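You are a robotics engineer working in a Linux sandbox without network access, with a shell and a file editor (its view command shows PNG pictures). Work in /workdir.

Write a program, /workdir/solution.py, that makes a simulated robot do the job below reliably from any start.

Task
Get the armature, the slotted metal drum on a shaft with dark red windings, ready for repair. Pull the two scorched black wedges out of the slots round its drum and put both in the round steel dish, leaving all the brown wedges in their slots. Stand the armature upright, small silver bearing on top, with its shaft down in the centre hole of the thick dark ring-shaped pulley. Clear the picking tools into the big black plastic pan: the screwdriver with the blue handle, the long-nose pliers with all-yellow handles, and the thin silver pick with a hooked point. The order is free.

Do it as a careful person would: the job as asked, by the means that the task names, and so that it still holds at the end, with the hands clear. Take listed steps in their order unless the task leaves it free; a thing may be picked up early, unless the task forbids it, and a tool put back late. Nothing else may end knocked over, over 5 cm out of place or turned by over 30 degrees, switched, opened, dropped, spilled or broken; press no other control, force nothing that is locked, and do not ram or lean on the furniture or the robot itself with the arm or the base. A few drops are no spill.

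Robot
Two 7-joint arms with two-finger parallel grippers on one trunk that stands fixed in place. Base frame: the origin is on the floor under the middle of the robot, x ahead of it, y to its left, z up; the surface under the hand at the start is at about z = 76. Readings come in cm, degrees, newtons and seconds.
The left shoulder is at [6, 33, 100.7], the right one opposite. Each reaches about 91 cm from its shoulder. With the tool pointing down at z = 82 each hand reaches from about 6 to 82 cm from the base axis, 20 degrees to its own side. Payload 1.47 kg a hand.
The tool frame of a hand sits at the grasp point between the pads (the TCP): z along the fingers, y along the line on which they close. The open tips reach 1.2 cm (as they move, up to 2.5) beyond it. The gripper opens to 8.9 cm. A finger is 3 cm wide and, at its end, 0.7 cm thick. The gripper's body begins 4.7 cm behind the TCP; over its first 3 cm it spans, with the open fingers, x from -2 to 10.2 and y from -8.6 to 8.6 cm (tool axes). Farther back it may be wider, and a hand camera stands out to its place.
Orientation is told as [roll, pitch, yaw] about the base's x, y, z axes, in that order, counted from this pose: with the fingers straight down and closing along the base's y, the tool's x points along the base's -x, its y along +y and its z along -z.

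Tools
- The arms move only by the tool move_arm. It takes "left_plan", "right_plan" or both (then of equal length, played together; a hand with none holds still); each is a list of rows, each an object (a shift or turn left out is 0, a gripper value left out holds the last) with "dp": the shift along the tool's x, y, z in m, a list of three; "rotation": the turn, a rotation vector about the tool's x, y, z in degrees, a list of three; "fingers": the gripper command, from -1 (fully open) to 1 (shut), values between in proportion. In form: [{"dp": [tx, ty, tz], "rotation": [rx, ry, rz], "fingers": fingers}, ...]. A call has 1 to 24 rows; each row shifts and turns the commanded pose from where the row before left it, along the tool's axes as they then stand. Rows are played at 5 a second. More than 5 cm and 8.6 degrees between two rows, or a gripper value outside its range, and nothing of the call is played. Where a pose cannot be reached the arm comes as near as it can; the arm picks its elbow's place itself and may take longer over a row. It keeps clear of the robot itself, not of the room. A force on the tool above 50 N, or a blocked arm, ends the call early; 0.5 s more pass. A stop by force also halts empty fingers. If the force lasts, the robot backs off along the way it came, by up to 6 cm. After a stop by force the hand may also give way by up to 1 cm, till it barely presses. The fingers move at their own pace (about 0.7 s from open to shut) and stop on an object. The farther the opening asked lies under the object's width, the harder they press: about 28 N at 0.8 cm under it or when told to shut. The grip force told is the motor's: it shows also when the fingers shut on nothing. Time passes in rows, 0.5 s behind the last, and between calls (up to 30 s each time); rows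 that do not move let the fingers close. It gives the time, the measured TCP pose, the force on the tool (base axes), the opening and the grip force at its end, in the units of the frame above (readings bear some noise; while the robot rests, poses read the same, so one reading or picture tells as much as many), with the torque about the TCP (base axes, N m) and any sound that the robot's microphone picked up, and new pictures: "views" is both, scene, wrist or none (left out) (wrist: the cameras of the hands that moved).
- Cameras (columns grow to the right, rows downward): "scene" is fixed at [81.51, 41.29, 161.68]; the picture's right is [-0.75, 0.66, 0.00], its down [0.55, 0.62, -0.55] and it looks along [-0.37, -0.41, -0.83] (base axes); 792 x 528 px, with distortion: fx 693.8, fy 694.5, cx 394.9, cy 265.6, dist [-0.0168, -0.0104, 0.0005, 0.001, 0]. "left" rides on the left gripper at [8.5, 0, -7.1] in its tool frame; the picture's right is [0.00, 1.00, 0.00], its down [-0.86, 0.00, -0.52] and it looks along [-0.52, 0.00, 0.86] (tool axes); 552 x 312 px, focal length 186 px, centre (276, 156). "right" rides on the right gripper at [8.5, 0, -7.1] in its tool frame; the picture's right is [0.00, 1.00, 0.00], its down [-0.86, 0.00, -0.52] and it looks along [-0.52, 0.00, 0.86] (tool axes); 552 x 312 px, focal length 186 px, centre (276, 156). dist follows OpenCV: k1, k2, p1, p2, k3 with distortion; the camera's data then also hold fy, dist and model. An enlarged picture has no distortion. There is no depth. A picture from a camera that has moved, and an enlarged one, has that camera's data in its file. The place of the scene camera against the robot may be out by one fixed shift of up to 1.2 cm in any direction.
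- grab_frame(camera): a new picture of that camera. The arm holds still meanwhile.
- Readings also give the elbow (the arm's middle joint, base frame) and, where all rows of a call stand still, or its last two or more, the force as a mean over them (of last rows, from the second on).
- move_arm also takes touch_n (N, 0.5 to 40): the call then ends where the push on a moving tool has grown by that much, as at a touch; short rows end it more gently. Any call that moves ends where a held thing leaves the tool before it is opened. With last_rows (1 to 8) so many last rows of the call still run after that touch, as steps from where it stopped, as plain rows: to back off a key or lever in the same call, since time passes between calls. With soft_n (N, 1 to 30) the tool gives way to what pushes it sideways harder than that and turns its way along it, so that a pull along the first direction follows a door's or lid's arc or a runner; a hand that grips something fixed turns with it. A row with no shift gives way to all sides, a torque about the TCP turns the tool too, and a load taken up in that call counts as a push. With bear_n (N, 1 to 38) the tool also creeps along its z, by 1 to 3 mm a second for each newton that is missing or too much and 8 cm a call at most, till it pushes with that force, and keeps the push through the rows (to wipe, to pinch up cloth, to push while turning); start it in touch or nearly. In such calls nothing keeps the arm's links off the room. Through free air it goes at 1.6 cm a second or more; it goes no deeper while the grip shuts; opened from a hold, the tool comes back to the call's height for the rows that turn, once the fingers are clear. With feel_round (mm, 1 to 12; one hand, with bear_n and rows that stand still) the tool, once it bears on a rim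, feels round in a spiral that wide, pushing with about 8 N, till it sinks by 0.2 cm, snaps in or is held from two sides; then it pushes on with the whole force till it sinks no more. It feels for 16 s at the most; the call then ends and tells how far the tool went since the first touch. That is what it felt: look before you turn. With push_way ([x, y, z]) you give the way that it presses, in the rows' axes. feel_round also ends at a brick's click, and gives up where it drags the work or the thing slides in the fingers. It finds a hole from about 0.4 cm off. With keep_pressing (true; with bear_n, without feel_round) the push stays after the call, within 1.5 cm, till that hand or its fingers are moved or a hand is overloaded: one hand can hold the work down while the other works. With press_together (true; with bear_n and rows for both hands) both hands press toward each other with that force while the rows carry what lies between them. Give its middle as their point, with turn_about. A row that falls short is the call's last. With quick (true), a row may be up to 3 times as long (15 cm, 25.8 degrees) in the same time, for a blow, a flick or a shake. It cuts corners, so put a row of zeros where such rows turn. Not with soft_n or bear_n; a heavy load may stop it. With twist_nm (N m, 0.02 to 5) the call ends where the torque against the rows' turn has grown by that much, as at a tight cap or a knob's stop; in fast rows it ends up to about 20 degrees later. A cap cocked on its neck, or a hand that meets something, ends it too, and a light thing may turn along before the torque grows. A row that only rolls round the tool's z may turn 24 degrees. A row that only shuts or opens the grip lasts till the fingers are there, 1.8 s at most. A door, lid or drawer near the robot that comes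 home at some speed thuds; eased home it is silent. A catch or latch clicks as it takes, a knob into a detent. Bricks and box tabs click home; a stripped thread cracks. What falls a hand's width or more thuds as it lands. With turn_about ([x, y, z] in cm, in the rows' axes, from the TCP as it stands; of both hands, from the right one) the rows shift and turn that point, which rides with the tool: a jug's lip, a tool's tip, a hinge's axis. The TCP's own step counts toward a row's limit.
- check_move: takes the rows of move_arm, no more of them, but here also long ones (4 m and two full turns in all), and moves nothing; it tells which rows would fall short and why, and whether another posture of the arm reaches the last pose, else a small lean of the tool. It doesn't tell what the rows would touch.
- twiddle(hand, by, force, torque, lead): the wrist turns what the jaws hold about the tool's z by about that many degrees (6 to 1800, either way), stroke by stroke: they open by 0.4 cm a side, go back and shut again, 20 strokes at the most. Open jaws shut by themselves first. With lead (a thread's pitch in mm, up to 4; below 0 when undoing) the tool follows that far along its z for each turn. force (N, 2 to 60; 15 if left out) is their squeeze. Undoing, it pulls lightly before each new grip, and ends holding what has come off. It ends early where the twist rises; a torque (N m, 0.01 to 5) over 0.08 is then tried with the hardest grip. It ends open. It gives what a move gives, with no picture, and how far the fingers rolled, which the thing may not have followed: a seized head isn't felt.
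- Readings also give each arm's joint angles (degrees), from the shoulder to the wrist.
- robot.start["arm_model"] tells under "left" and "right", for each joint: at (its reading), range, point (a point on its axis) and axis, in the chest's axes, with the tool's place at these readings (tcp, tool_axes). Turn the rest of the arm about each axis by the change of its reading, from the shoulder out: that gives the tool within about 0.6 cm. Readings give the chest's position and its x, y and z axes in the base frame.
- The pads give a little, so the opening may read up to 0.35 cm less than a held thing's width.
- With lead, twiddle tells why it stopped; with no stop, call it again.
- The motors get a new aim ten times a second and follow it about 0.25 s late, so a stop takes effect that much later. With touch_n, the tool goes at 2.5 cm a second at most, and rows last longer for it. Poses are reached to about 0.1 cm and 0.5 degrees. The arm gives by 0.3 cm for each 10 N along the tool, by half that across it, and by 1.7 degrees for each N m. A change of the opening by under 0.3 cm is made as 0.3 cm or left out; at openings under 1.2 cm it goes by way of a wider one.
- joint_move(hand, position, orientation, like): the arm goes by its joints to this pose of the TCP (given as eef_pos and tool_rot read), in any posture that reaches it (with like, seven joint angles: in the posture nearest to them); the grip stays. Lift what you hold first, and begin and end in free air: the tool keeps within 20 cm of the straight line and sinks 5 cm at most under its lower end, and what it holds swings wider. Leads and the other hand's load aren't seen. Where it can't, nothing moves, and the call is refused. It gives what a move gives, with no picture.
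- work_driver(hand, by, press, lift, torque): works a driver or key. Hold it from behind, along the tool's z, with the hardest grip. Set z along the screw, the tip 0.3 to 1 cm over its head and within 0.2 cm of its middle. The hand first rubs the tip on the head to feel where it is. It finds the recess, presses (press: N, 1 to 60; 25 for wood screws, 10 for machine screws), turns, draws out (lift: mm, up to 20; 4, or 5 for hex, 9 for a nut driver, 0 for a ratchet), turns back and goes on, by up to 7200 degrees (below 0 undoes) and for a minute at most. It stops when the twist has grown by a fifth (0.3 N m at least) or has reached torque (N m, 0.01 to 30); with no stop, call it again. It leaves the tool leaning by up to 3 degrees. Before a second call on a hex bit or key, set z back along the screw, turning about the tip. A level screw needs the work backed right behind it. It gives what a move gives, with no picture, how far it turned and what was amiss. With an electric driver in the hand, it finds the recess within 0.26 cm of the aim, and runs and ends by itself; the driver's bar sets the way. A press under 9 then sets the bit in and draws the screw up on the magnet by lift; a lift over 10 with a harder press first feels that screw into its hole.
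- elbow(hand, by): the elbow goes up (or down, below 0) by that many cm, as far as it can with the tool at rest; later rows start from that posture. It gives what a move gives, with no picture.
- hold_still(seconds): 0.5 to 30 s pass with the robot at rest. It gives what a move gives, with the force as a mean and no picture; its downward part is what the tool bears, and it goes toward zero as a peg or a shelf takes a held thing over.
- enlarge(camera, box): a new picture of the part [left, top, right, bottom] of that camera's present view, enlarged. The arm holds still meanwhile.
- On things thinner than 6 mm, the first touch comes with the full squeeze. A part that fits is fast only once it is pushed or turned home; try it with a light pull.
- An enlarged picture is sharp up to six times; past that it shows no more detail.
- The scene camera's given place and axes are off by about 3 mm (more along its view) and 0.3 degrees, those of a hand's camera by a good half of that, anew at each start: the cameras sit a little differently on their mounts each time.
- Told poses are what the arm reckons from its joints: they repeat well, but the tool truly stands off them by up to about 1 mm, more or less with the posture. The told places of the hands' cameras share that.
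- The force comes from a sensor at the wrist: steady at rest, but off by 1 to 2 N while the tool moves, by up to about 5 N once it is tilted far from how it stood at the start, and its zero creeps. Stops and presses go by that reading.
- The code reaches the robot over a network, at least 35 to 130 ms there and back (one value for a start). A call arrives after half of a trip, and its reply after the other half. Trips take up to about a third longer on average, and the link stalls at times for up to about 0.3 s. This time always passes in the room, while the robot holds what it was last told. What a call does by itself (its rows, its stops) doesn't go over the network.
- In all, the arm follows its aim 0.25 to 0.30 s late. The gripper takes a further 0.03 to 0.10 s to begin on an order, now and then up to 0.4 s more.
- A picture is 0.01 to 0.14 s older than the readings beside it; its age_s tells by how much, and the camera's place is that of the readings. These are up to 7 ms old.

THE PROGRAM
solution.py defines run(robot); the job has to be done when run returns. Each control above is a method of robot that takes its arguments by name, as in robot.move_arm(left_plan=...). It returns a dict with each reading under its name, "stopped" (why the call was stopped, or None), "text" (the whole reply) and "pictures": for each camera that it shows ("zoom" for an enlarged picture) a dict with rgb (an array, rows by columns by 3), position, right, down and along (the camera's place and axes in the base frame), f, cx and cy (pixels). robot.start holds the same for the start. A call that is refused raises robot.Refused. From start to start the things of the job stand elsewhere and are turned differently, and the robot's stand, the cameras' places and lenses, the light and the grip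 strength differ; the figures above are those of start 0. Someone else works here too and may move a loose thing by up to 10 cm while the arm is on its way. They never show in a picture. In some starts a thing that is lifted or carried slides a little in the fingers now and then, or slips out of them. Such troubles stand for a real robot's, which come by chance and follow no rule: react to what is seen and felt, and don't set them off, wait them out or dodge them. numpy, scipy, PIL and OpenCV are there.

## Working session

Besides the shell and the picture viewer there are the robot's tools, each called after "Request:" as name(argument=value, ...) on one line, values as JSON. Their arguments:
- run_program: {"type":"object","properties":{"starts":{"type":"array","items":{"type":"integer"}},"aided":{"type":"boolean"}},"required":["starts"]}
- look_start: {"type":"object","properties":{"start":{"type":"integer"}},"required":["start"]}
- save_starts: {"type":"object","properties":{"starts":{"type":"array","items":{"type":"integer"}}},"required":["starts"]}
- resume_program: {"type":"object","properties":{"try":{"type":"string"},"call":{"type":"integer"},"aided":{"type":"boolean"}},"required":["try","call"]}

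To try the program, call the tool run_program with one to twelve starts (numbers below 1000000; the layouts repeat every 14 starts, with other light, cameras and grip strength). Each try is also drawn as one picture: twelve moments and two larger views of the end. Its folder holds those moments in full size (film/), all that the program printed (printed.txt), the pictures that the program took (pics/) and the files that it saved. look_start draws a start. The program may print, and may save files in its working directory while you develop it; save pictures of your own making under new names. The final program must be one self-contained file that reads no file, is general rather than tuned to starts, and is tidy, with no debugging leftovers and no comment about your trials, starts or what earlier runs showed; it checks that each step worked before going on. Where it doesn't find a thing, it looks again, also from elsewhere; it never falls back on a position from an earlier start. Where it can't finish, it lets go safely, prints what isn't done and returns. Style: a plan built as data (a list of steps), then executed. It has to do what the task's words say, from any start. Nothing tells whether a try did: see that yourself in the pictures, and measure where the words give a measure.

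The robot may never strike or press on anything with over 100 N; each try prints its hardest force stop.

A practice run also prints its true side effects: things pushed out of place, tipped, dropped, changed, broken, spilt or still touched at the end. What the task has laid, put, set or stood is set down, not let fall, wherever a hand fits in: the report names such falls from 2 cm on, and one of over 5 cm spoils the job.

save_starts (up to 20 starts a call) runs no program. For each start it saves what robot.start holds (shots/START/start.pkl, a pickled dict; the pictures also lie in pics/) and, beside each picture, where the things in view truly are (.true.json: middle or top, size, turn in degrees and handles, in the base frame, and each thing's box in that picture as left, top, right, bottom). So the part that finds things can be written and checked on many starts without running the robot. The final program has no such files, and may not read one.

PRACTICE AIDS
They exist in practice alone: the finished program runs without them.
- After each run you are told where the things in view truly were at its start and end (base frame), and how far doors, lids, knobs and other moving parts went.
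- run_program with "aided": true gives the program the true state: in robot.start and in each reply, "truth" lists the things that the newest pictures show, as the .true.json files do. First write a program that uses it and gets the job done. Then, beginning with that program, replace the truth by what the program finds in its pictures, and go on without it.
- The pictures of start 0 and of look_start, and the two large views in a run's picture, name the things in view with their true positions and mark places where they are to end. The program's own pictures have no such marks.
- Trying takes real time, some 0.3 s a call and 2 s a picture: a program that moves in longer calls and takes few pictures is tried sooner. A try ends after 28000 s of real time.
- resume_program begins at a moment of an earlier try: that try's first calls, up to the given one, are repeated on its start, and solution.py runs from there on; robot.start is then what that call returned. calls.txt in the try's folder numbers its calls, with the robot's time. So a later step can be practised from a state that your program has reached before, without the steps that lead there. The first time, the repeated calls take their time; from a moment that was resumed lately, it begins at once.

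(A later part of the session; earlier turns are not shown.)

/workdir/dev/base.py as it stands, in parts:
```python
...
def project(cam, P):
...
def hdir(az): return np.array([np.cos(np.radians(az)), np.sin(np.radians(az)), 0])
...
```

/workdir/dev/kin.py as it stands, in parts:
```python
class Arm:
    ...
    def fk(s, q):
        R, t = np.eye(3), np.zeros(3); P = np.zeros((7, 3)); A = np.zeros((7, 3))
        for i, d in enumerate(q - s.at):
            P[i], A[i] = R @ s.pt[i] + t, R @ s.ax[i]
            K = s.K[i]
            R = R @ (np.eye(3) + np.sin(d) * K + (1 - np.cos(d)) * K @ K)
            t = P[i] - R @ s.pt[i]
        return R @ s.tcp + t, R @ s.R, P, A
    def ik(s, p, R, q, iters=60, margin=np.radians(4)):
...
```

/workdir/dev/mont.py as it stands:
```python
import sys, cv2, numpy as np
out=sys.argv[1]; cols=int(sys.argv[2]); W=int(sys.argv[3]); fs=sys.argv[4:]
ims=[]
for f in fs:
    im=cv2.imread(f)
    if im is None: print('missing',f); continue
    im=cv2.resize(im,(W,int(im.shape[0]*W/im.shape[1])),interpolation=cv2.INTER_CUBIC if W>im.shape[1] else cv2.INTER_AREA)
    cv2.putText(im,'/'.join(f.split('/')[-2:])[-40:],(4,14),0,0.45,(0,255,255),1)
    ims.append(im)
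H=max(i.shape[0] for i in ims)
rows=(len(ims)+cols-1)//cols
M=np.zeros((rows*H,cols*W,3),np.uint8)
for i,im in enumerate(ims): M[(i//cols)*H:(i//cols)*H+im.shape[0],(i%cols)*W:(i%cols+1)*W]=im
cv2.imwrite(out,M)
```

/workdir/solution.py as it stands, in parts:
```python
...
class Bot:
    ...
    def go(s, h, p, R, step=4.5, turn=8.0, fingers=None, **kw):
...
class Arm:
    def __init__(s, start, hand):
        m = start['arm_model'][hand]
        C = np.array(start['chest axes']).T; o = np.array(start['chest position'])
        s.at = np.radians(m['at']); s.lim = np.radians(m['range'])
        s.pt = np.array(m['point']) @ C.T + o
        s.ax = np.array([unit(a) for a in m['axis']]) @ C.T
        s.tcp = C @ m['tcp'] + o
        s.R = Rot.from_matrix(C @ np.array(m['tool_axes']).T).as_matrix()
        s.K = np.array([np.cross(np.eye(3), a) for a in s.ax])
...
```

```bash
cd /workdir; D=$(ls -d runs/* | tail -1); sed -e 's/goal \[[^]]*\]//' -e 's/ J .*//' -e 's/: the force on the tool changed.*//' $D/printed.txt | tr -s ' ' | cut -c1-200 | head -62; python3 dev/mont.py pics/a.png 4 420 $D/z*.png
```

```text
right err [ 0.05 0.04 -0.06] 0.28 F [-0.1, 0.0, -0.5] w 4.45
right err [-0.1 0.06 0.02] 0.38 F [-0.4, -0.6, -0.3] w 4.45
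right err [ 0.1 -0.13 -0.02] 0.22 F [0.0, 0.2, -0.4] w 4.45
right grip 1 2.68 27.8 [-0.1, 0.1, -0.3]
right grip 1 2.68 27.4 [-0.3, -0.1, -0.2]
right err [-0.01 0.03 -0.01] 0.32 F [0.3, -0.2, -5.7] w 2.68
right grip 1 2.68 28.0 [-0.1, -0.4, -5.5]
right err [-0.07 -0.06 -0.02] 0.28 F [0.1, -0.3, -5.0] w 2.68
right err [0.08 0.05 0.04] 0.47 F [0.4, 0.3, -5.3] w 2.68
[{'name': 'armature', 'centre': [63.2, 5.6, 88.7], 'size': [7.6, 7.6, 11.0], 'yaw': 39.0, 'tilt': 14, 'foot_top_z': [82.4, 95.0]}]
right err [ 0.01 -0.02 0. ] 0.43 F [0.8, -0.2, -4.3] w 2.68
right err [0.04 0.09 0.96] 0.64 F [-1.8, -1.3, 6.3] w 2.68
STOP stopped in row 4 (right hand)
right err [0.02 0.04 4.45] 0.46 F [-0.3, -0.5, -2.8] w 2.64
right grip 0.009009009009009028 4.45 0.1 [0.5, 0.0, -0.3]
right err [-0.06 -0. -0.03] 0.18 F [0.4, 0.0, -0.3] w 4.45
[{'name': 'armature', 'centre': [75.8, 8.6, 82.3], 'size': [7.6, 7.6, 11.0], 'yaw': 45.0, 'tilt': 0, 'foot_top_z': [76.8, 87.8]}] [{'name': 'scorched slot wedge', 'centre': [72.7, 7.1, 83.7], 'size': 
left err [-9.91 -0.31 4.01] 23.86 F [-1.3, -0.4, -0.7] w 4.36
left err [-10.49 1.36 10.96] 24.12 F [-0.6, -0.1, -0.5] w 4.36
left err [-10.63 6.08 10.96] 24.66 F [-0.6, 0.0, -0.3] w 4.36
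left grip 1 0.0 22.1 [-0.9, -0.1, -0.4]
left grip 1 0.0 22.1 [-0.7, -0.2, -0.3]
wedge az 25.820991974189322
right err [ 2.83 -0.95 6.37] 148.17 F [0.5, 0.0, -0.1] w 1.44
right err [-0.25 -2.39 9.68] 147.78 F [0.3, 0.1, -0.1] w 1.44
right err [-1.61 -2.48 9.75] 133.65 F [0.2, 0.5, -0.4] w 1.44
tip r,s 5.726204002043814 10.542233047033633 False
right err [ 0.02 0.08 -0.1 ] 132.88 F [0.5, 0.0, -0.3] w 1.44
right grip 1 0.0 21.0 [0.5, 0.0, -0.2]
right grip 1 0.0 20.8 [0.3, -0.1, -0.2]
right err [ 0. 0. -0.15] 132.88 F [0.2, 0.1, -0.2] w 0.0
 L [-0.4, -0.2, -0.3]
right err [ 0. 0. -0.3] 132.88 F [0.5, 0.0, 0.0] w 0.0
 L [-0.6, -0.3, -0.4]
right err [ 0. 0. -0.45] 132.88 F [0.2, 0.2, -0.4] w 0.0
 L [-0.2, -0.2, -0.4]
right err [ 0. 0. -0.6] 132.88 F [0.3, -0.1, 0.0] w 0.0
 L [-0.4, -0.3, -0.5]
right err [ 0. 0. -0.75] 132.88 F [0.5, -0.1, -0.3] w 0.0
 L [-0.3, -0.3, -0.5]
right err [ 0. 0. -0.9] 132.88 F [0.3, 0.0, -0.2] w 0.0
 L [-0.5, -0.2, -0.5]
right err [ 0. 0. -1.05] 132.88 F [0.2, -0.2, -0.2] w 0.0
 L [-0.6, -0.4, -0.4]
right err [ 5.4 2.61 -1.3 ] 132.88 F [0.5, 0.1, -0.1] w 0.0
right err [19.66 12. 4.59] 136.29 F [0.5, 0.1, 0.0] w 0.0
right err [36.86 15.6 6.59] 138.27 F [0.3, 0.3, 0.0] w 0.0
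right err [36.86 15.6 13.59] 138.27 F [0.3, -0.1, -0.2] w 0.0
STOP stopped in row 22 (right hand)
right err [ 9.06 20.78 2.69] 41.99 F [0.3, 0.0, -0.1] w 0.0
right grip 0.5495495495495496 2.0 0.1 [0.4, 0.3, -0.2]
right err [ 0.1 0.38 -0.06] 0.93 F [0.2, 0.6, -0.3] w 2.0
right err [-21.29 -2.98 -4.86] 28.62 F [0.2, 0.2, -0.4] w 2.0
wedge az 79.99202019855876
right err [-40.33 -10.32 1.03] 66.14 F [0.1, 0.6, -0.3] w 1.4
right err [-40.57 -13.47 4.29] 65.77 F [-0.3, 0.3, -0.7] w 1.4
right err [-33.59 -10. 3.57] 59.72 F [0.0, -0.2, -0.6] w 1.4
tip r,s 18.882564990999352 4.362233047033641 False
right err [ 0. 0.08 -0.07] 59.72 F [0.0, 0.0, -0.6] w 1.4
right grip 1 0.0 22.7 [-0.3, -0.1, -0.4]
right grip 1 0.0 23.1 [0.1, 0.2, -0.4]
right err [-0.07 0.08 -0.12] 59.5 F [0.5, 0.6, -0.3] w 0.0
```

View /workdir/pics/a.png

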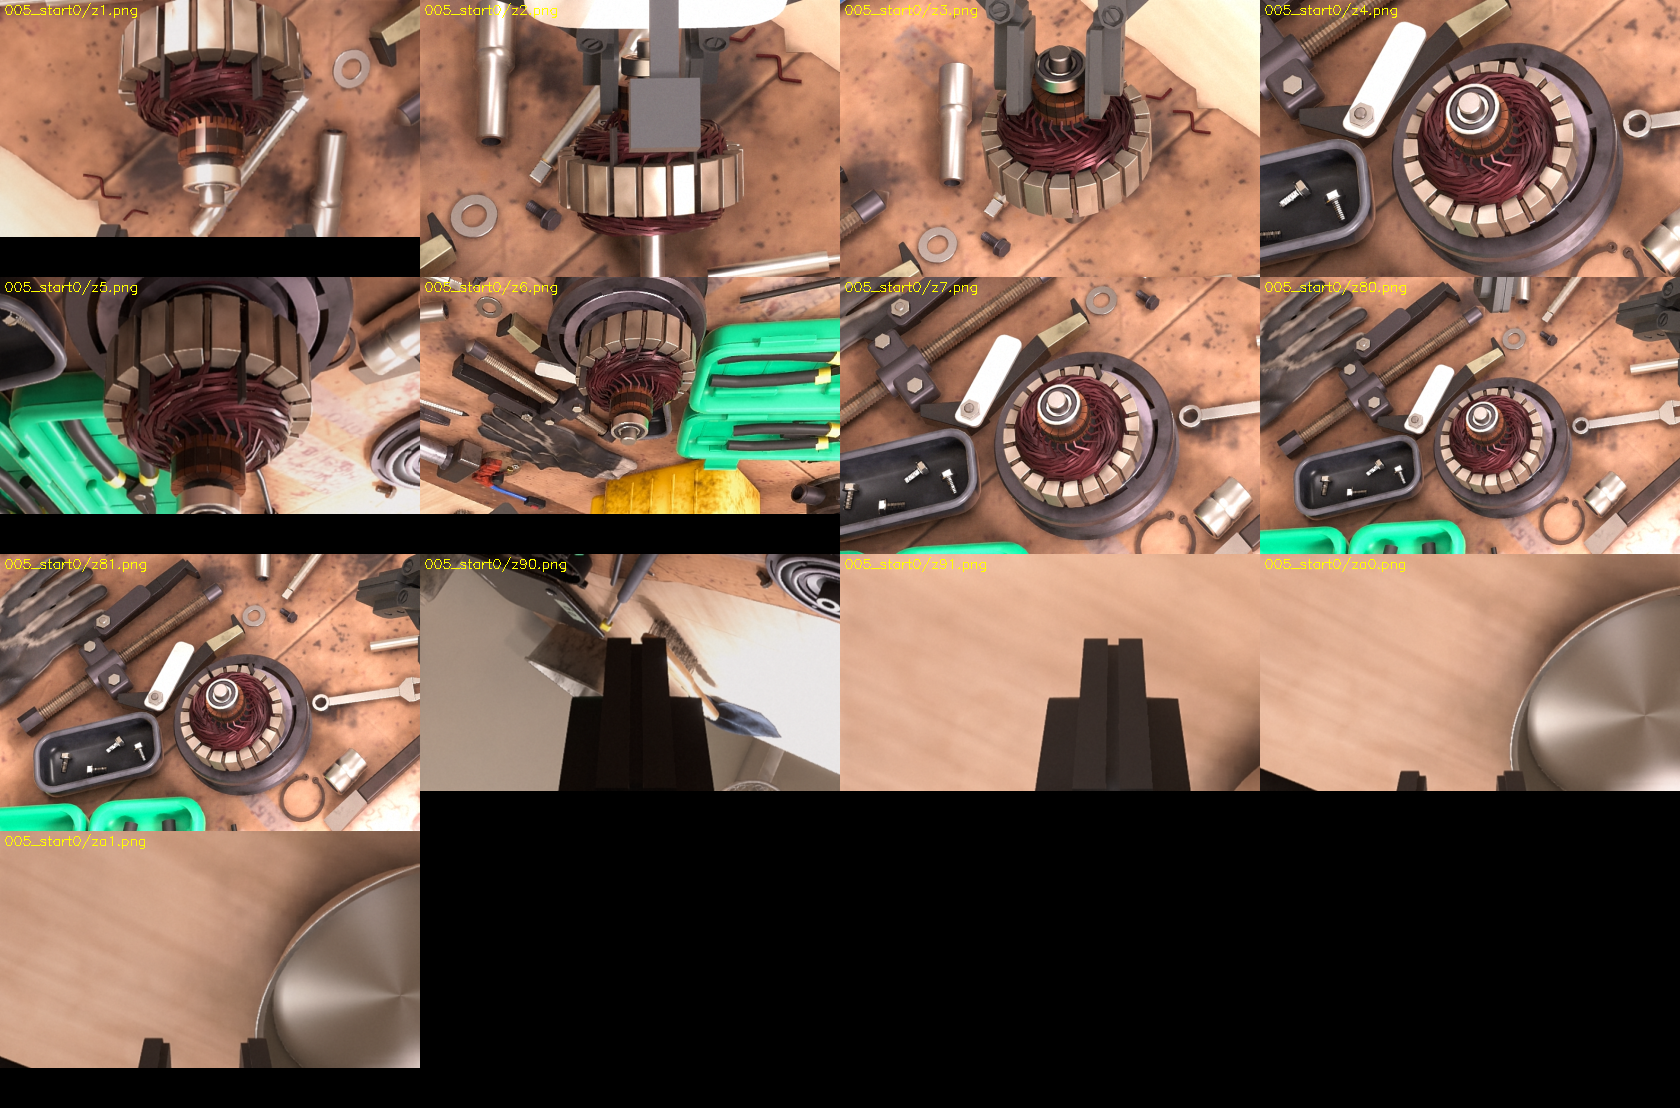

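```bash
cd /workdir
cat > dev/t3.py <<'EOF'
exec(open('dev/base.py').read()); exec(open('dev/kin.py').read())
import re,sys
st=pickle.load(open('shots/0/start.pkl','rb'))
np.set_printoptions(precision=1,suppress=True,linewidth=150)
for run in ('002','003','005'):
  a=Arm(st,'right'); prev=a.at; k=0
  for l in open(f'runs/{run}_start0/printed.txt'):
    m=re.match(r'right goal.* J (\[.*\])',l)
    if not m: continue
    q=np.radians(eval(m.group(1)))
    p0,Ra=a.fk(prev)[:2]; p1,Rb=a.fk(q)[:2]
    rv=Rot.from_matrix(Ra.T@Rb).as_rotvec()
    if np.abs(q-prev).max()>0.15:
        s=prev.copy()
        for f in np.linspace(0,1,60)[1:]:
            s,n=a.ik(p0+(p1-p0)*f,Ra@Rot.from_rotvec(rv*f).as_matrix(),s,20,0)
        print(run,np.degrees(q),'mine-real',np.degrees(s-q),round(n,1)); k+=1
    prev=q
    if k>8: break
EOF
python3 dev/t3.py
```

```text
002 [  56.1    4.7  -29.5  106.5    2.4   69.5 -154.2] mine-real [ 0.4  0.  -0.4  0.   0.  -0.  -0. ] 0.0
002 [  34.9   61.3  -18.5   23.7   22.2  106.7 -151.3] mine-real [ 1.3 -2.2 -1.7  4.5  0.8 -1.9 -1. ] 0.0
002 [  69.7   26.   -35.5  100.5    8.1   42.3 -153.4] mine-real [-4.2 -1.2  5.   0.1 -3.6 -0.2  2.3] 0.0
003 [  49.5  -10.6  -37.   137.9   -8.3   50.9 -161.9] mine-real [ 1.2 -0.2 -1.1 -0.  -0.3  0.   0.3] 0.0
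003 [  50.1    2.2  -37.6  147.8    2.6   30.4 -169.8] mine-real [ 0.8  0.  -0.8  0.   0.1  0.  -0. ] 0.0
003 [  47.1   -8.6  -30.7  136.9   -5.8   50.4 -159.8] mine-real [ 0.8 -0.1 -0.8 -0.  -0.2  0.   0.1] 0.0
003 [ 101.   -40.6  -77.1  133.1  -43.6   65.7 -175.7] mine-real [ 0.3 -0.9 -0.  -0.1 -0.8  0.6  0.7] 0.0
003 [ 88.7 -21.8 -69.7 135.5 -25.7  55.3 -98.8] mine-real [-1.   1.   0.8  0.1  1.1 -0.4 -0.9] 0.0
003 [  79.9  -58.   -96.4  149.3 -146.5   -1.  -111.7] mine-real [-0.1 -0.2 -0.2  0.2  0.9  0.2 -1.2] 0.0
005 [ 50.   -0.9 -23.2 112.5  -0.3  68.6 -63. ] mine-real [ 2.6 -0.  -2.6 -0.  -0.   0.   0. ] 0.0
005 [ 54.4  30.8 -23.9  92.3  10.3  49.4 -25. ] mine-real [-0.9 -0.2  1.1  0.  -0.8 -0.1  0.5] 0.0
005 [  -5.8   29.3   37.7  111.8  -39.1    1.5 -165. ] mine-real [ 0.8 -0.4 -0.7  0.3  2.2 -0.3 -1.7] 0.0
005 [  -3.    56.2   47.6   74.2  -46.6   22.6 -173.8] mine-real [ 0.9 -0.9 -1.8  0.3  2.7 -0.8 -1.2] 0.0
005 [ -15.4   47.1   53.9   91.   -49.6   18.9 -169.2] mine-real [-0.   0.   0.  -0.  -0.1  0.   0. ] 0.0
005 [ -24.9   70.2   82.3   87.5  -85.1   42.8 -175.7] mine-real [ 0.6 -3.3 -3.5  0.1  3.8 -3.1  0.7] 0.4
005 [ -21.9   58.5   70.2   91.4  -89.2   33.9 -175.5] mine-real [-1.3  3.4  3.9  0.  -3.4  3.3  0.5] 0.2
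005 [  62.6   38.4  -24.5   92.7 -146.2  -34.8 -152.9] mine-real [ 5.   1.4 -8.   1.2  8.7 -1.9 -6.8] 0.0
005 [  60.6    9.8  -24.6  117.5 -174.4  -53.2 -176.5] mine-real [-3.7 -0.3  4.2 -0.  -0.6  0.1  1.5] 0.3
```

```bash
mkdir -p /workdir/src; cd /workdir; cat > src/a_geom.py <<'EOF'
import itertools
from collections import namedtuple

import cv2
import numpy as np
from scipy.optimize import least_squares
from scipy.spatial.transform import Rotation

# Lengths are in cm, angles in degrees unless a name says otherwise, forces in N.

UP = np.array([0.0, 0.0, 1.0])
SIDE = {"left": 1.0, "right": -1.0}
OTHER = {"left": "right", "right": "left"}

Pose = namedtuple("Pose", "p R")


class Setback(Exception):
    """A step did not go as meant; it may be tried again."""


# --------------------------------------------------------------------------- geometry

def unit(v):
    v = np.asarray(v, float)
    return v / np.linalg.norm(v, axis=-1, keepdims=True)


def heading(azimuth):
    a = np.radians(azimuth)
    return np.array([np.cos(a), np.sin(a), 0.0])


def azimuth_of(v):
    return np.degrees(np.arctan2(v[1], v[0]))


def wrap(angle, period=360.0):
    return (angle + period / 2) % period - period / 2


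def at_height(p, z):
    return np.array([p[0], p[1], z], float)


def flat_distance(a, b):
    return float(np.hypot(a[0] - b[0], a[1] - b[1]))


def turn(axis, angle):
    return cv2.Rodrigues(unit(axis) * np.radians(angle))[0]


def turn_between(Ra, Rb):
    """Rotation vector, in degrees about the axes of Ra, that leads from Ra to Rb."""
    return np.degrees(Rotation.from_matrix(Ra.T @ Rb).as_rotvec())


def frame(z, x):
    """Axes whose third is z and whose first lies as near to x as it can."""
    z = unit(z)
    x = unit(x - z * np.dot(x, z))
    return np.column_stack([x, np.cross(z, x), z])


def leaning(azimuth, tilt):
    """Tool axes: fingers down, tipped by tilt toward azimuth, with the camera on that side."""
    t = np.radians(tilt)
    return frame(heading(azimuth) * np.sin(t) - UP * np.cos(t), heading(azimuth) * np.cos(t) + UP * np.sin(t))


def rolled(R):
    """The same grasp with the camera on the other side."""
    return R * [-1.0, -1.0, 1.0]


def shifted(pose, by):
    return Pose(pose.p + by, pose.R)


def raised(pose, z):
    return Pose(at_height(pose.p, max(z, pose.p[2])), pose.R)


def backed(pose, distance):
    return shifted(pose, -distance * pose.R[:, 2])


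def subdivide(start, poses, step, swing):
    """The way from start through poses, cut into pieces of at most step cm and swing degrees."""
    pieces = []
    for goal in poses:
        spin = turn_between(start.R, goal.R)
        n = int(np.ceil(max(np.linalg.norm(goal.p - start.p) / step, np.linalg.norm(spin) / swing, 1e-6)))
        for f in np.arange(1, n + 1) / n:
            pieces.append(Pose(start.p + f * (goal.p - start.p), start.R @ cv2.Rodrigues(np.radians(f * spin))[0]))
        start = goal
    return pieces


def swung(pose, pivot, yaw, to):
    """Poses that turn the tool by yaw about the upright through pivot while that point travels to `to`."""
    n = int(np.ceil(abs(yaw) / 30 + 1e-6))
    poses = []
    for f in np.arange(1, n + 1) / n:
        Q = turn(UP, f * yaw)
        poses.append(Pose(pivot + f * (to - pivot) + Q @ (pose.p - pivot), Q @ pose.R))
    return poses


def both_ways(yaw):
    """The turns to the left and to the right that come to this yaw, without the needlessly long."""
    return [y for y in (wrap(yaw), wrap(yaw) - 360 * np.sign(wrap(yaw))) if abs(y) < 290][:1 + (wrap(yaw) != 0)]

EOF
cat > src/b_kin.py <<'EOF'

# --------------------------------------------------------------------------- kinematics

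TOOL_DOWN = np.diag([-1.0, 1.0, -1.0])
CAMERA_IN_TOOL = np.array([8.5, 0.0, -7.1])
CAMERA_LEAN = 31.2
FULL_OPENING = 8.88
UNREACHABLE = 1000.0


def tip_reach(opening):
    """How far the finger tips stand beyond the TCP at this opening."""
    return float(np.interp(opening, [3.1, 4.45, 6.64, 8.03, 8.88], [2.5, 2.4, 1.98, 1.58, 1.25]))


class Arm:
    """Kinematics of one arm. Postures are rows of seven joint angles in radians, many at a time."""

    def __init__(self, start, hand):
        model = start["arm_model"][hand]
        chest, origin = np.array(start["chest axes"]).T, np.array(start["chest position"])
        self.side = SIDE[hand]
        self.zero = np.radians(model["at"])
        self.low, self.high = np.radians(model["range"]).T
        self.points = np.array(model["point"]) @ chest.T + origin
        self.axes = unit(model["axis"]) @ chest.T
        self.skew = np.array([np.cross(np.eye(3), axis) for axis in self.axes])
        self.tcp = chest @ model["tcp"] + origin
        self.tool = Rotation.from_matrix(chest @ np.array(model["tool_axes"]).T).as_matrix()
        self.shoulder = self.points[0]

    def forward(self, q):
        """TCP, tool axes, joint points and joint axes."""
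        R, t = np.tile(np.eye(3), (len(q), 1, 1)), np.zeros((len(q), 3))
        points, axes = np.empty((len(q), 7, 3)), np.empty((len(q), 7, 3))
        for i, K in enumerate(self.skew):
            points[:, i], axes[:, i] = R @ self.points[i] + t, R @ self.axes[i]
            d = (q[:, i] - self.zero[i])[:, None, None]
            R = R @ (np.eye(3) + np.sin(d) * K + (1 - np.cos(d)) * (K @ K))
            t = points[:, i] - R @ self.points[i]
        return R @ self.tcp + t, R @ self.tool, points, axes

    def solve(self, q, pose, rounds):
        """Move the postures toward the pose by the least joint motion; also gives what is left to go."""
        for k in range(rounds + 1):
            tcp, R, points, axes = self.forward(q)
            spin = Rotation.from_matrix(pose.R @ R.transpose(0, 2, 1)).as_rotvec()
            error = np.hstack([pose.p - tcp, 20 * spin])
            miss = np.linalg.norm(error, axis=1)
            if k == rounds:
                return q, miss, points
            Jt = np.concatenate([np.cross(axes, tcp[:, None] - points), 20 * axes], axis=2)
            damped = Jt.transpose(0, 2, 1) @ Jt + (1 + miss)[:, None, None] * np.eye(6)
            dq = (Jt @ np.linalg.solve(damped, error[..., None]))[..., 0]
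            dq *= 0.4 / np.maximum(np.abs(dq).max(axis=1, keepdims=True), 0.4)
            q = np.clip(q + dq, self.low, self.high)

    def strain(self, q, points):
        """How awkward postures are: joints near their stops, a stretched arm, a low or inward elbow."""
        degrees = np.degrees(q)
        room = np.degrees(np.minimum(q - self.low, self.high - q))
        elbow = points[:, 3]
        return ((np.maximum(0, 18 - room) ** 2).sum(axis=1) / 12
                + np.maximum(0, 55 - degrees[:, 3]) ** 2 / 25
                + np.maximum(0, 108 - elbow[:, 2]) ** 2 / 5
                + np.maximum(0, 14 - self.side * elbow[:, 1]) ** 2 / 5
                + np.maximum(0, np.abs(degrees[:, 2]) - 35) / 12)

    def follow(self, q, poses):
        """Predict how postures at poses[0] fare on straight ways through the rest: cost and end postures."""
        cost = np.zeros(len(q))
        for pose in [poses[0]] + subdivide(poses[0], poses[1:], 3.0, 7.0):
            after, miss, points = self.solve(q, pose, 2)
            whirl = np.maximum(0, np.degrees(np.abs(after - q).max(axis=1)) - 14)
            cost = np.maximum(cost, self.strain(after, points) + whirl + UNREACHABLE * (miss > 0.5))
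            q = after
            if cost.min() >= UNREACHABLE:
                break
        return cost, q

    def postures(self, pose):
        """A spread of elbow-up postures that reach the pose."""
        bearing = -self.side * azimuth_of(pose.p - self.shoulder)
        wrists = [(0, 50), (80, 50), (-80, 50), (0, -30), (100, -40), (-100, -40)]
        seeds = [[bearing - 0.7 * swivel, 25, swivel, 100, roll, bend, spin]
                 for swivel in (-65, -30, 0, 35) for roll, bend in wrists for spin in (-120, 0, 120)]
        q, miss, points = self.solve(np.radians(seeds), pose, 30)
        q = q[(miss < 0.2) & (self.strain(q, points) < 40)]
        return q[np.unique(np.round(q / 0.35), axis=0, return_index=True)[1]]

    def overreach(self, poses):
        """By how much the wrist would have to go beyond the stretched arm."""
        flange_to_tcp = np.linalg.norm(np.dot(self.tcp - self.points[5], self.tool[:, 2]))
        offset = np.linalg.norm(np.cross(self.tcp - self.points[5], self.tool[:, 2]))
        worst = 0.0
        for p, R in poses:
            x, y, z = (p - flange_to_tcp * R[:, 2] - self.shoulder) @ R
            worst = max(worst, np.hypot(z, np.hypot(x, y) - offset))
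        return worst - 64.3

    def balls(self, q):
        """Centres (postures, n, 3) and radii of balls that enclose the arm and its hand."""
        tcp, R, points, _ = self.forward(q)
        elbow, wrist = points[:, 3], points[:, 5]
        links = [elbow + f * (self.shoulder - elbow) for f in (0.5, 0.25)]
        links += [elbow + f * (wrist - elbow) for f in (0, 0.25, 0.5, 0.75, 1)]
        hand = [(0, 0, -27), (0, 0, -18), (0, 0, -10), (8.5, 0, -7), (0, 5, -4), (0, -5, -4), (0, 0, 0)]
        centres = np.stack(links + [tcp + R @ offset for offset in hand], axis=1)
        return centres, np.array([7.0] * 7 + [6.5, 6.5, 7.0, 3.5, 4.0, 4.0, 3.0])

EOF
cat > src/c_rig.py <<'EOF'

# --------------------------------------------------------------------------- moving the robot

TABLE = 76.0
CLUTTER_TOP = TABLE + 14.0      # nothing within reach on the bench stands taller
CRUISE = TABLE + 23.0           # TCP height at which a hand may swing about freely

Route = namedtuple("Route", "hand poses cost detail", defaults=(0.0, None))


class Rig:
    """The robot, with its latest readings and with moves in the base frame."""

    def __init__(self, robot):
        self.robot = robot
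        self.now = robot.start
        self.arms = {hand: Arm(robot.start, hand) for hand in SIDE}

    def pose(self, hand):
        R = Rotation.from_euler("xyz", self.now[hand + "_tool_rot"], degrees=True).as_matrix()
        return Pose(np.array(self.now[hand + "_eef_pos"], float), R @ TOOL_DOWN)

    def posture(self, hand):
        return np.radians([self.now[hand + "_joint angles"]])

    def opening(self, hand):
        return self.now[hand + "_grip_width"]

    def force(self, hand):
        return np.array(self.now[hand + "_ft_force"], float)

    def call(self, control, **arguments):
        try:
            return getattr(self.robot, control)(**arguments)
        except self.robot.Refused as refusal:
            raise Setback(f"{control} was refused: {refusal}") from None

    def play(self, hand, rows, **options):
        self.now = self.call("move_arm", **{hand + "_plan": rows}, **options)
        return self.now["stopped"]

    def slide(self, hand, poses, step=4.0, swing=8.0, **options):
        """Go straight from pose to pose; gives the reason if the way was cut short."""
        here, rows = self.pose(hand), []
        for pose in subdivide(here, poses, step, swing):
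            rows.append({"dp": ((pose.p - here.p) @ here.R / 100).tolist(),
                         "rotation": turn_between(here.R, pose.R).tolist()})
            here = pose
        for first in range(0, len(rows), 24):
            stopped = self.play(hand, rows[first:first + 24], **options)
            if stopped:
                return stopped
        return None

    def is_at(self, hand, pose, within=0.6):
        here = self.pose(hand)
        return np.linalg.norm(here.p - pose.p) < within and np.linalg.norm(turn_between(here.R, pose.R)) < 3

    def move(self, hand, poses, **options):
        """Like slide, but the last pose has to be reached."""
        stopped = self.slide(hand, poses, **options)
        if not stopped and not self.is_at(hand, poses[-1]):
            stopped = self.slide(hand, poses[-1:], **options)
        if stopped or not self.is_at(hand, poses[-1]):
            raise Setback(f"the {hand} hand did not arrive: {stopped or 'out of reach'}")

    def set_opening(self, hand, opening, **options):
        row = {"fingers": float(np.clip(1 - 2 * opening / FULL_OPENING, -1, 1))}
        self.play(hand, [row, row], **options)
        return self.opening(hand)

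    def rest(self, hand):
        """The steady force on a hand."""
        self.now = self.call("hold_still", seconds=0.5)
        return self.force(hand)

    def best(self, routes):
        """The easiest of the routes, and the posture to begin it in."""
        found, lowest = None, 60.0
        for route in sorted(routes, key=lambda route: route.cost):
            arm = self.arms[route.hand]
            if route.cost >= lowest or arm.overreach(route.poses) > 0:
                continue
            q = arm.postures(route.poses[0])
            if len(q):
                change = np.abs(q - self.posture(route.hand)).max(axis=1)
                cost = route.cost + arm.follow(q, route.poses)[0] + 0.3 * change
                if cost.min() < lowest:
                    found, lowest = (route, q[cost.argmin()]), cost.min()
        if found is None:
            raise Setback("no way within reach")
        return found

    def clearance(self, hand, q):
        """The least room that postures leave to the clutter and to the other arm."""
        centres, radii = self.arms[hand].balls(q)
        others, other_radii = self.arms[OTHER[hand]].balls(self.posture(OTHER[hand]))
        gaps = np.linalg.norm(centres[:, :, None] - others[0], axis=3) - radii[:, None] - other_radii
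        return min(gaps.min(), (centres[..., 2] - radii).min() - CLUTTER_TOP)

    def swing_to(self, hand, q):
        """Go by the joints to a posture, through a halfway posture if the direct way is not clear."""
        arm, start = self.arms[hand], self.posture(hand)[0]
        fractions = np.linspace(0, 1, 16)[:, None]
        ways = [[q]]
        for lift in (15, 35):
            ways.append([(start + q) / 2 - np.radians([0, lift, 0, 0, 0, 0, 0]), q])
        needed = min(0.0, self.clearance(hand, np.array([start, q])) - 0.5)
        for way in ways:
            legs = [a + fractions * (b - a) for a, b in zip([start] + way, way)]
            if self.clearance(hand, np.vstack(legs)) < needed:
                continue
            try:
                for goal in way:
                    tcp, R = (value[0] for value in arm.forward(goal[None])[:2])
                    angles = Rotation.from_matrix(R @ TOOL_DOWN).as_euler("xyz", degrees=True)
                    self.now = self.call("joint_move", hand=hand, position=tcp.tolist(),
                                         orientation=angles.tolist(), like=np.degrees(goal).tolist())
                return
            except Setback:
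                continue
        raise Setback(f"no clear way for the {hand} arm")

    def rise(self, hand):
        here = self.pose(hand)
        if here.p[2] < CRUISE - 1:
            self.slide(hand, [raised(here, CRUISE)])

    def begin(self, routes):
        """Choose among the routes and bring its empty hand to the first pose, in a posture fit for the rest."""
        route, q = self.best(routes)
        self.rise(route.hand)
        self.swing_to(route.hand, q)
        self.move(route.hand, route.poses[:1])
        return route

    def park(self, hand):
        """Take an empty hand out of the way, to its own side."""
        pose = Pose(np.array([22.0, 62.0 * SIDE[hand], CRUISE + 8]), leaning(60 * SIDE[hand], 0))
        if not self.is_at(hand, pose):
            self.begin([Route(hand, [pose])])

EOF
cat > dev/dbg.py <<'EOF'

import pickle, time
def save(pic, name):
    pickle.dump(pic, open(name + '.pkl', 'wb')); cv2.imwrite(name + '.png', pic['rgb'][..., ::-1])
def J(rig, h): return np.round(np.degrees(rig.posture(h)[0])).astype(int).tolist()
EOF
cat src/[a-c]_*.py dev/dbg.py > solution.py; cat >> solution.py <<'EOF'
def run(robot):
    rig = Rig(robot)
    def look(h, x, y, z, tag, tiles):
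        R = leaning(0, CAMERA_LEAN)
        t0 = time.process_time()
        r, q = rig.best([Route(h, [Pose(np.array([x, y, z]) - R @ CAMERA_IN_TOOL, R)])])
        t1 = time.process_time(); T = rig.now['time_s']
        rig.rise(h); rig.swing_to(h, q)
        print(h, tag, np.round(np.degrees(q)).astype(int).tolist(), J(rig, h), round(t1 - t0, 2), round(rig.now['time_s'] - T, 1), np.round(rig.pose(h).p - r.poses[0].p, 2))
        save(robot.grab_frame(camera=h)['pictures'][h], tag)
        for i, box in enumerate(tiles):
            save(robot.enlarge(camera=h, box=box)['pictures']['zoom'], f'{tag}_{i}')
    rig.park('left'); print(J(rig, 'left'))
    T3 = [[184, 90, 368, 194]]
    look('right', 36, -22, 120, 'a', [])
    look('right', 68, -17, 110, 'b', T3)
    look('right', 62, 3, 110, 'c', T3)
    rig.park('right'); print(J(rig, 'right'))
    look('left', 32, 18, 120, 'd', [])
    look('left', 72, 8, 110, 'e', T3)
    rig.park('left')
    save(robot.grab_frame(camera='scene')['pictures']['scene'], 's')
EOF
```

```text
(no output)
```

Request:
run_program(starts=[0])

```text
start 0: the program ran to its end; ended at 27 s after 20 calls; force stops 0; side effects: none; picture: runs/006_start0/film.png
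truly, at the start (base frame, cm): scorched slot wedge middle [64.1, 5.1, 83.7], turned -132.0 degrees; steel parts dish middle [32.8, -11.6, 78.1], turned 37.0 degrees; scorched slot wedge middle [61.6, 7.0, 83.3], turned -132.0 degrees; armature middle [62.7, 5.2, 80.2], turned -132.0 degrees; pulley bore top [75.2, 8.1, 76.8], turned -90.0 degrees; screwdriver middle [67.0, -15.1, 77.8], turned 17.0 degrees; drain pan middle [28.6, 16.3, 78.9], turned -176.0 degrees; long nose pliers middle [69.5, -19.1, 77.0], turned 14.0 degrees; hook pick middle [59.7, 11.9, 76.9], turned -32.0 degrees; armature bearing middle [60.4, 2.6, 82.9], turned to -0.0 degrees (shut 0.0, open 360.0); wire scrap middle [54.5, 3.4, 76.6], turned -82.0 degrees; extension bar middle [61.4, -0.6, 77.0], turned -164.0 degrees; deep socket middle [64.2, -4.5, 77.3], turned -129.0 degrees; slot wedge middle [64.2, 6.8, 82.9], turned -132.0 degrees; compressor shaft middle [57.6, 25.4, 87.8], turned to -0.0 degrees (shut 0.0, open 360.0); long nose pliers handle middle [68.2, -17.8, 77.0], turned to 0.0 degrees (shut 0.0, open 32.0)
truly, at the end (base frame, cm): scorched slot wedge middle [64.1, 5.1, 83.7], turned -132.0 degrees; steel parts dish middle [32.8, -11.6, 78.1], turned 37.0 degrees; scorched slot wedge middle [61.6, 7.0, 83.3], turned -132.0 degrees; armature middle [62.7, 5.2, 80.2], turned -132.0 degrees; pulley bore top [75.2, 8.1, 76.8], turned -90.0 degrees; screwdriver middle [67.0, -15.1, 77.8], turned 17.0 degrees; drain pan middle [28.6, 16.3, 78.9], turned -176.0 degrees; long nose pliers middle [69.5, -19.1, 77.0], turned 14.0 degrees; hook pick middle [59.7, 11.9, 76.9], turned -32.0 degrees
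truly, parts that move: armature bearing turns from 0 (shut) to 360 (open) degrees: -0 at the start, -0 to -0 on the way, -0 at the end; compressor shaft turns from 0 (shut) to 360 (open) degrees: -0 at the start, -0 to -0 on the way, -0 at the end; long nose pliers handle turns from 0 (shut) to 32 (open) degrees: 0 at the start, 0 to 0 on the way, 0 at the end; puller tip slides from -50 (shut) to 20 (open) mm: -0 at the start, -0 to -0 on the way, -0 at the end; puller right jaw turns from -8 (shut) to 30 (open) degrees: -0 at the start, -0 to -0 on the way, -0 at the end; pulley bearing turns from 0 (shut) to 360 (open) degrees: -0 at the start, -0 to -0 on the way, -0 at the end
[-58, -29, -2, 127, -2, 82, 0]
right a [-23, -77, 28, 149, 33, 74, -8] [-20, -76, 28, 150, 31, 72, -7] 0.02 3.7 [-0.05  0.01 -0.02]
right b [11, 7, 6, 115, -20, 29, 32] [8, 7, 9, 115, -21, 29, 33] 0.02 2.6 [ 0.01  0.01 -0.01]
right c [35, 15, 4, 102, -31, 42, 59] [35, 15, 5, 102, -32, 42, 60] 0.02 1.7 [-0.02  0.01 -0.  ]
[-16, -36, -32, 126, -18, 86, 18]
left d [-11, -80, 30, 149, 28, 76, 5] [-2, -76, 28, 150, 21, 72, 12] 0.02 2.1 [-0.05  0.01  0.04]
left e [29, 20, -5, 98, -19, 35, 37] [28, 20, -4, 98, -19, 35, 38] 0.02 3.0 [ 0.   -0.03  0.01]
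```

```bash
cd /workdir; D=$(ls -d runs/* | tail -1); python3 dev/mont.py pics/a.png 3 552 $D/[a-es]*.png
```

```text
(no output)
```

View /workdir/pics/a.png

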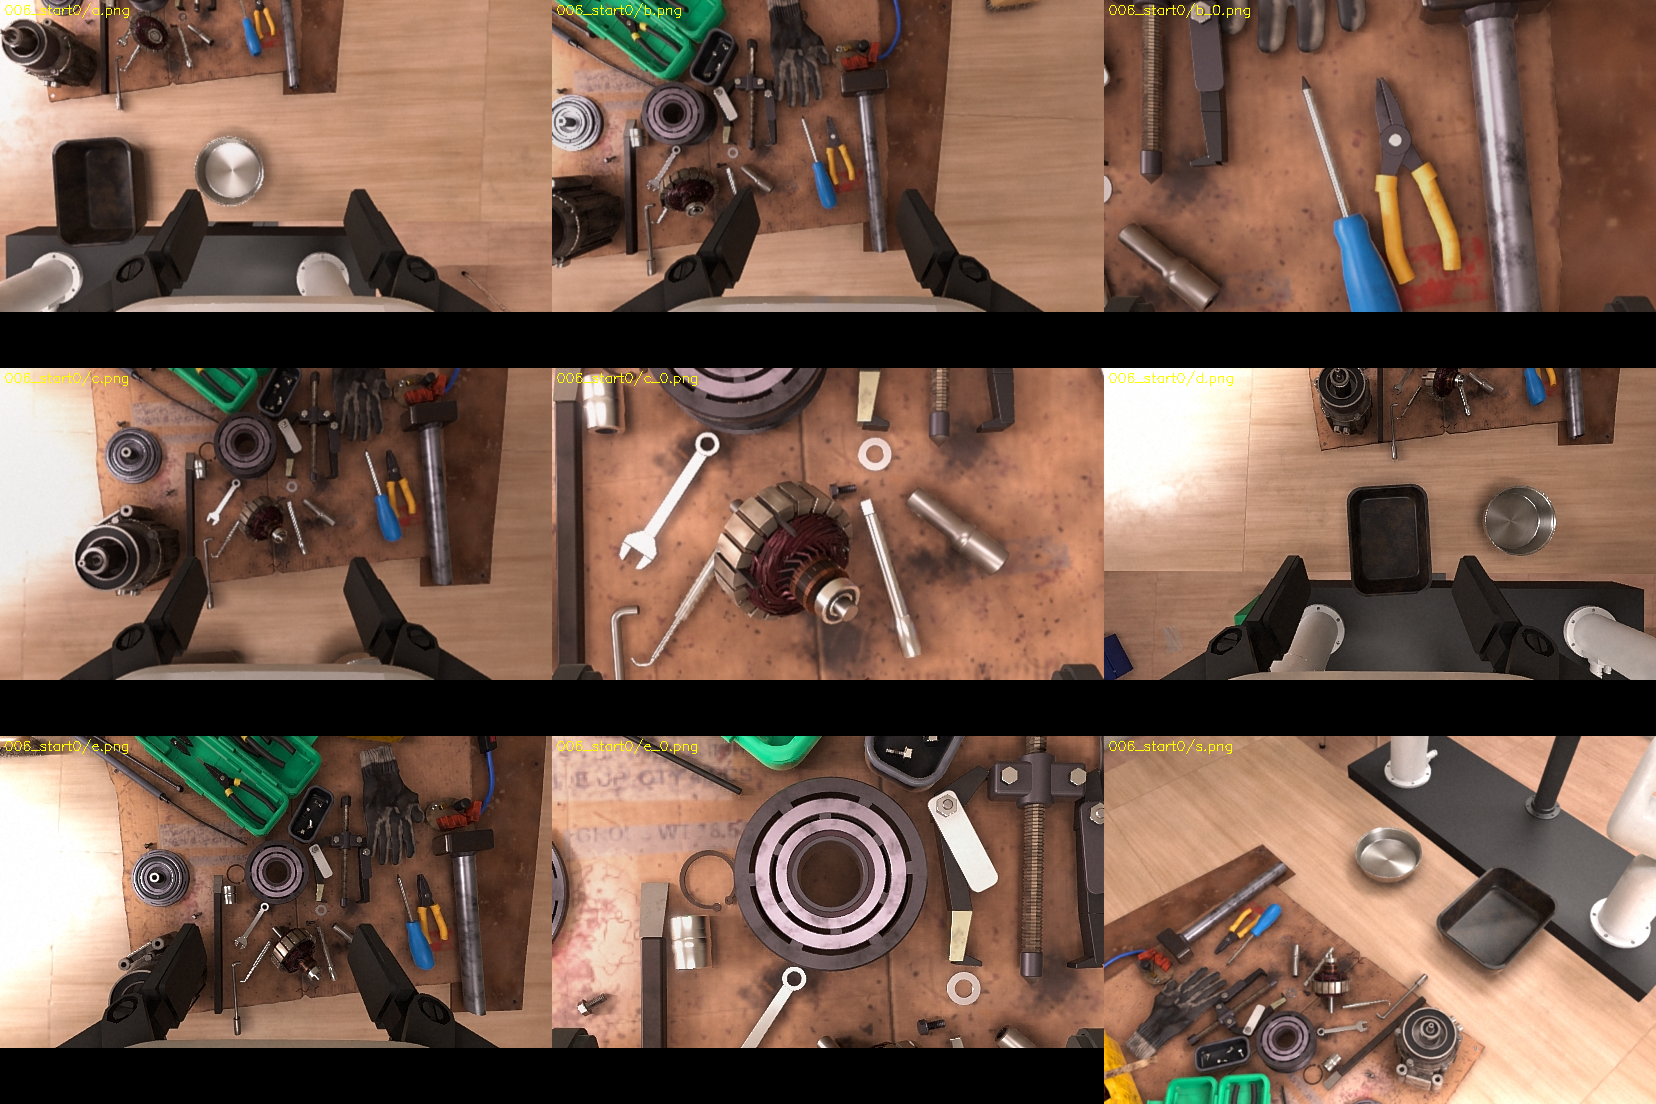

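```bash
cd /workdir
cat > dev/t4.py <<'EOF'
exec(open('dev/base.py').read())
def ortho(pic,c,yaw,size,ppc):
    u=hdir(yaw); v=hdir(yaw-90)
    X,Y=np.meshgrid((np.arange(size[0]*ppc)+.5)/ppc-size[0]/2,(np.arange(size[1]*ppc)+.5)/ppc-size[1]/2)
    P=np.array(c)+X[...,None]*u+Y[...,None]*v
    uv=(project(pic,P)-0.5).astype(np.float32)
    im=cv2.remap(pic['rgb'][...,::-1].copy(),uv[...,0],uv[...,1],cv2.INTER_CUBIC)
    for i in range(-size[0]//2,size[0]//2+1):
        for j in range(-size[1]//2,size[1]//2+1):
            cv2.circle(im,(int((i+size[0]/2)*ppc),int((j+size[1]/2)*ppc)),3 if i==0 and j==0 else 1,(0,255,0),-1)
    return im
L=lambda n: pickle.load(open('runs/'+n+'.pkl','rb'))
a=ortho(L('006_start0/b_0'),[71.5,-17.9,77.3],14,(16,8),50)
b=ortho(L('002_start0/z_scene_tools'),[67,-15.1,77.8],17,(16,8),50)
c=ortho(L('002_start0/z_r_pick'),[59.7,11.9,76.9],-32,(10,4),80)
d=ortho(L('006_start0/c_0'),[59.7,11.9,76.9],-32,(10,4),80)
e=ortho(L('006_start0/e_0'),[75.2,8.1,80.1],0,(16,4),50)
f=ortho(L('006_start0/b_0'),[67,-15.1,77.8],17,(16,4),50)
cv2.imwrite('pics/a.png',np.vstack([np.hstack([a,b]),np.hstack([c,d]),np.hstack([e,f])]))
EOF
python3 dev/t4.py
```

```text
(no output)
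```

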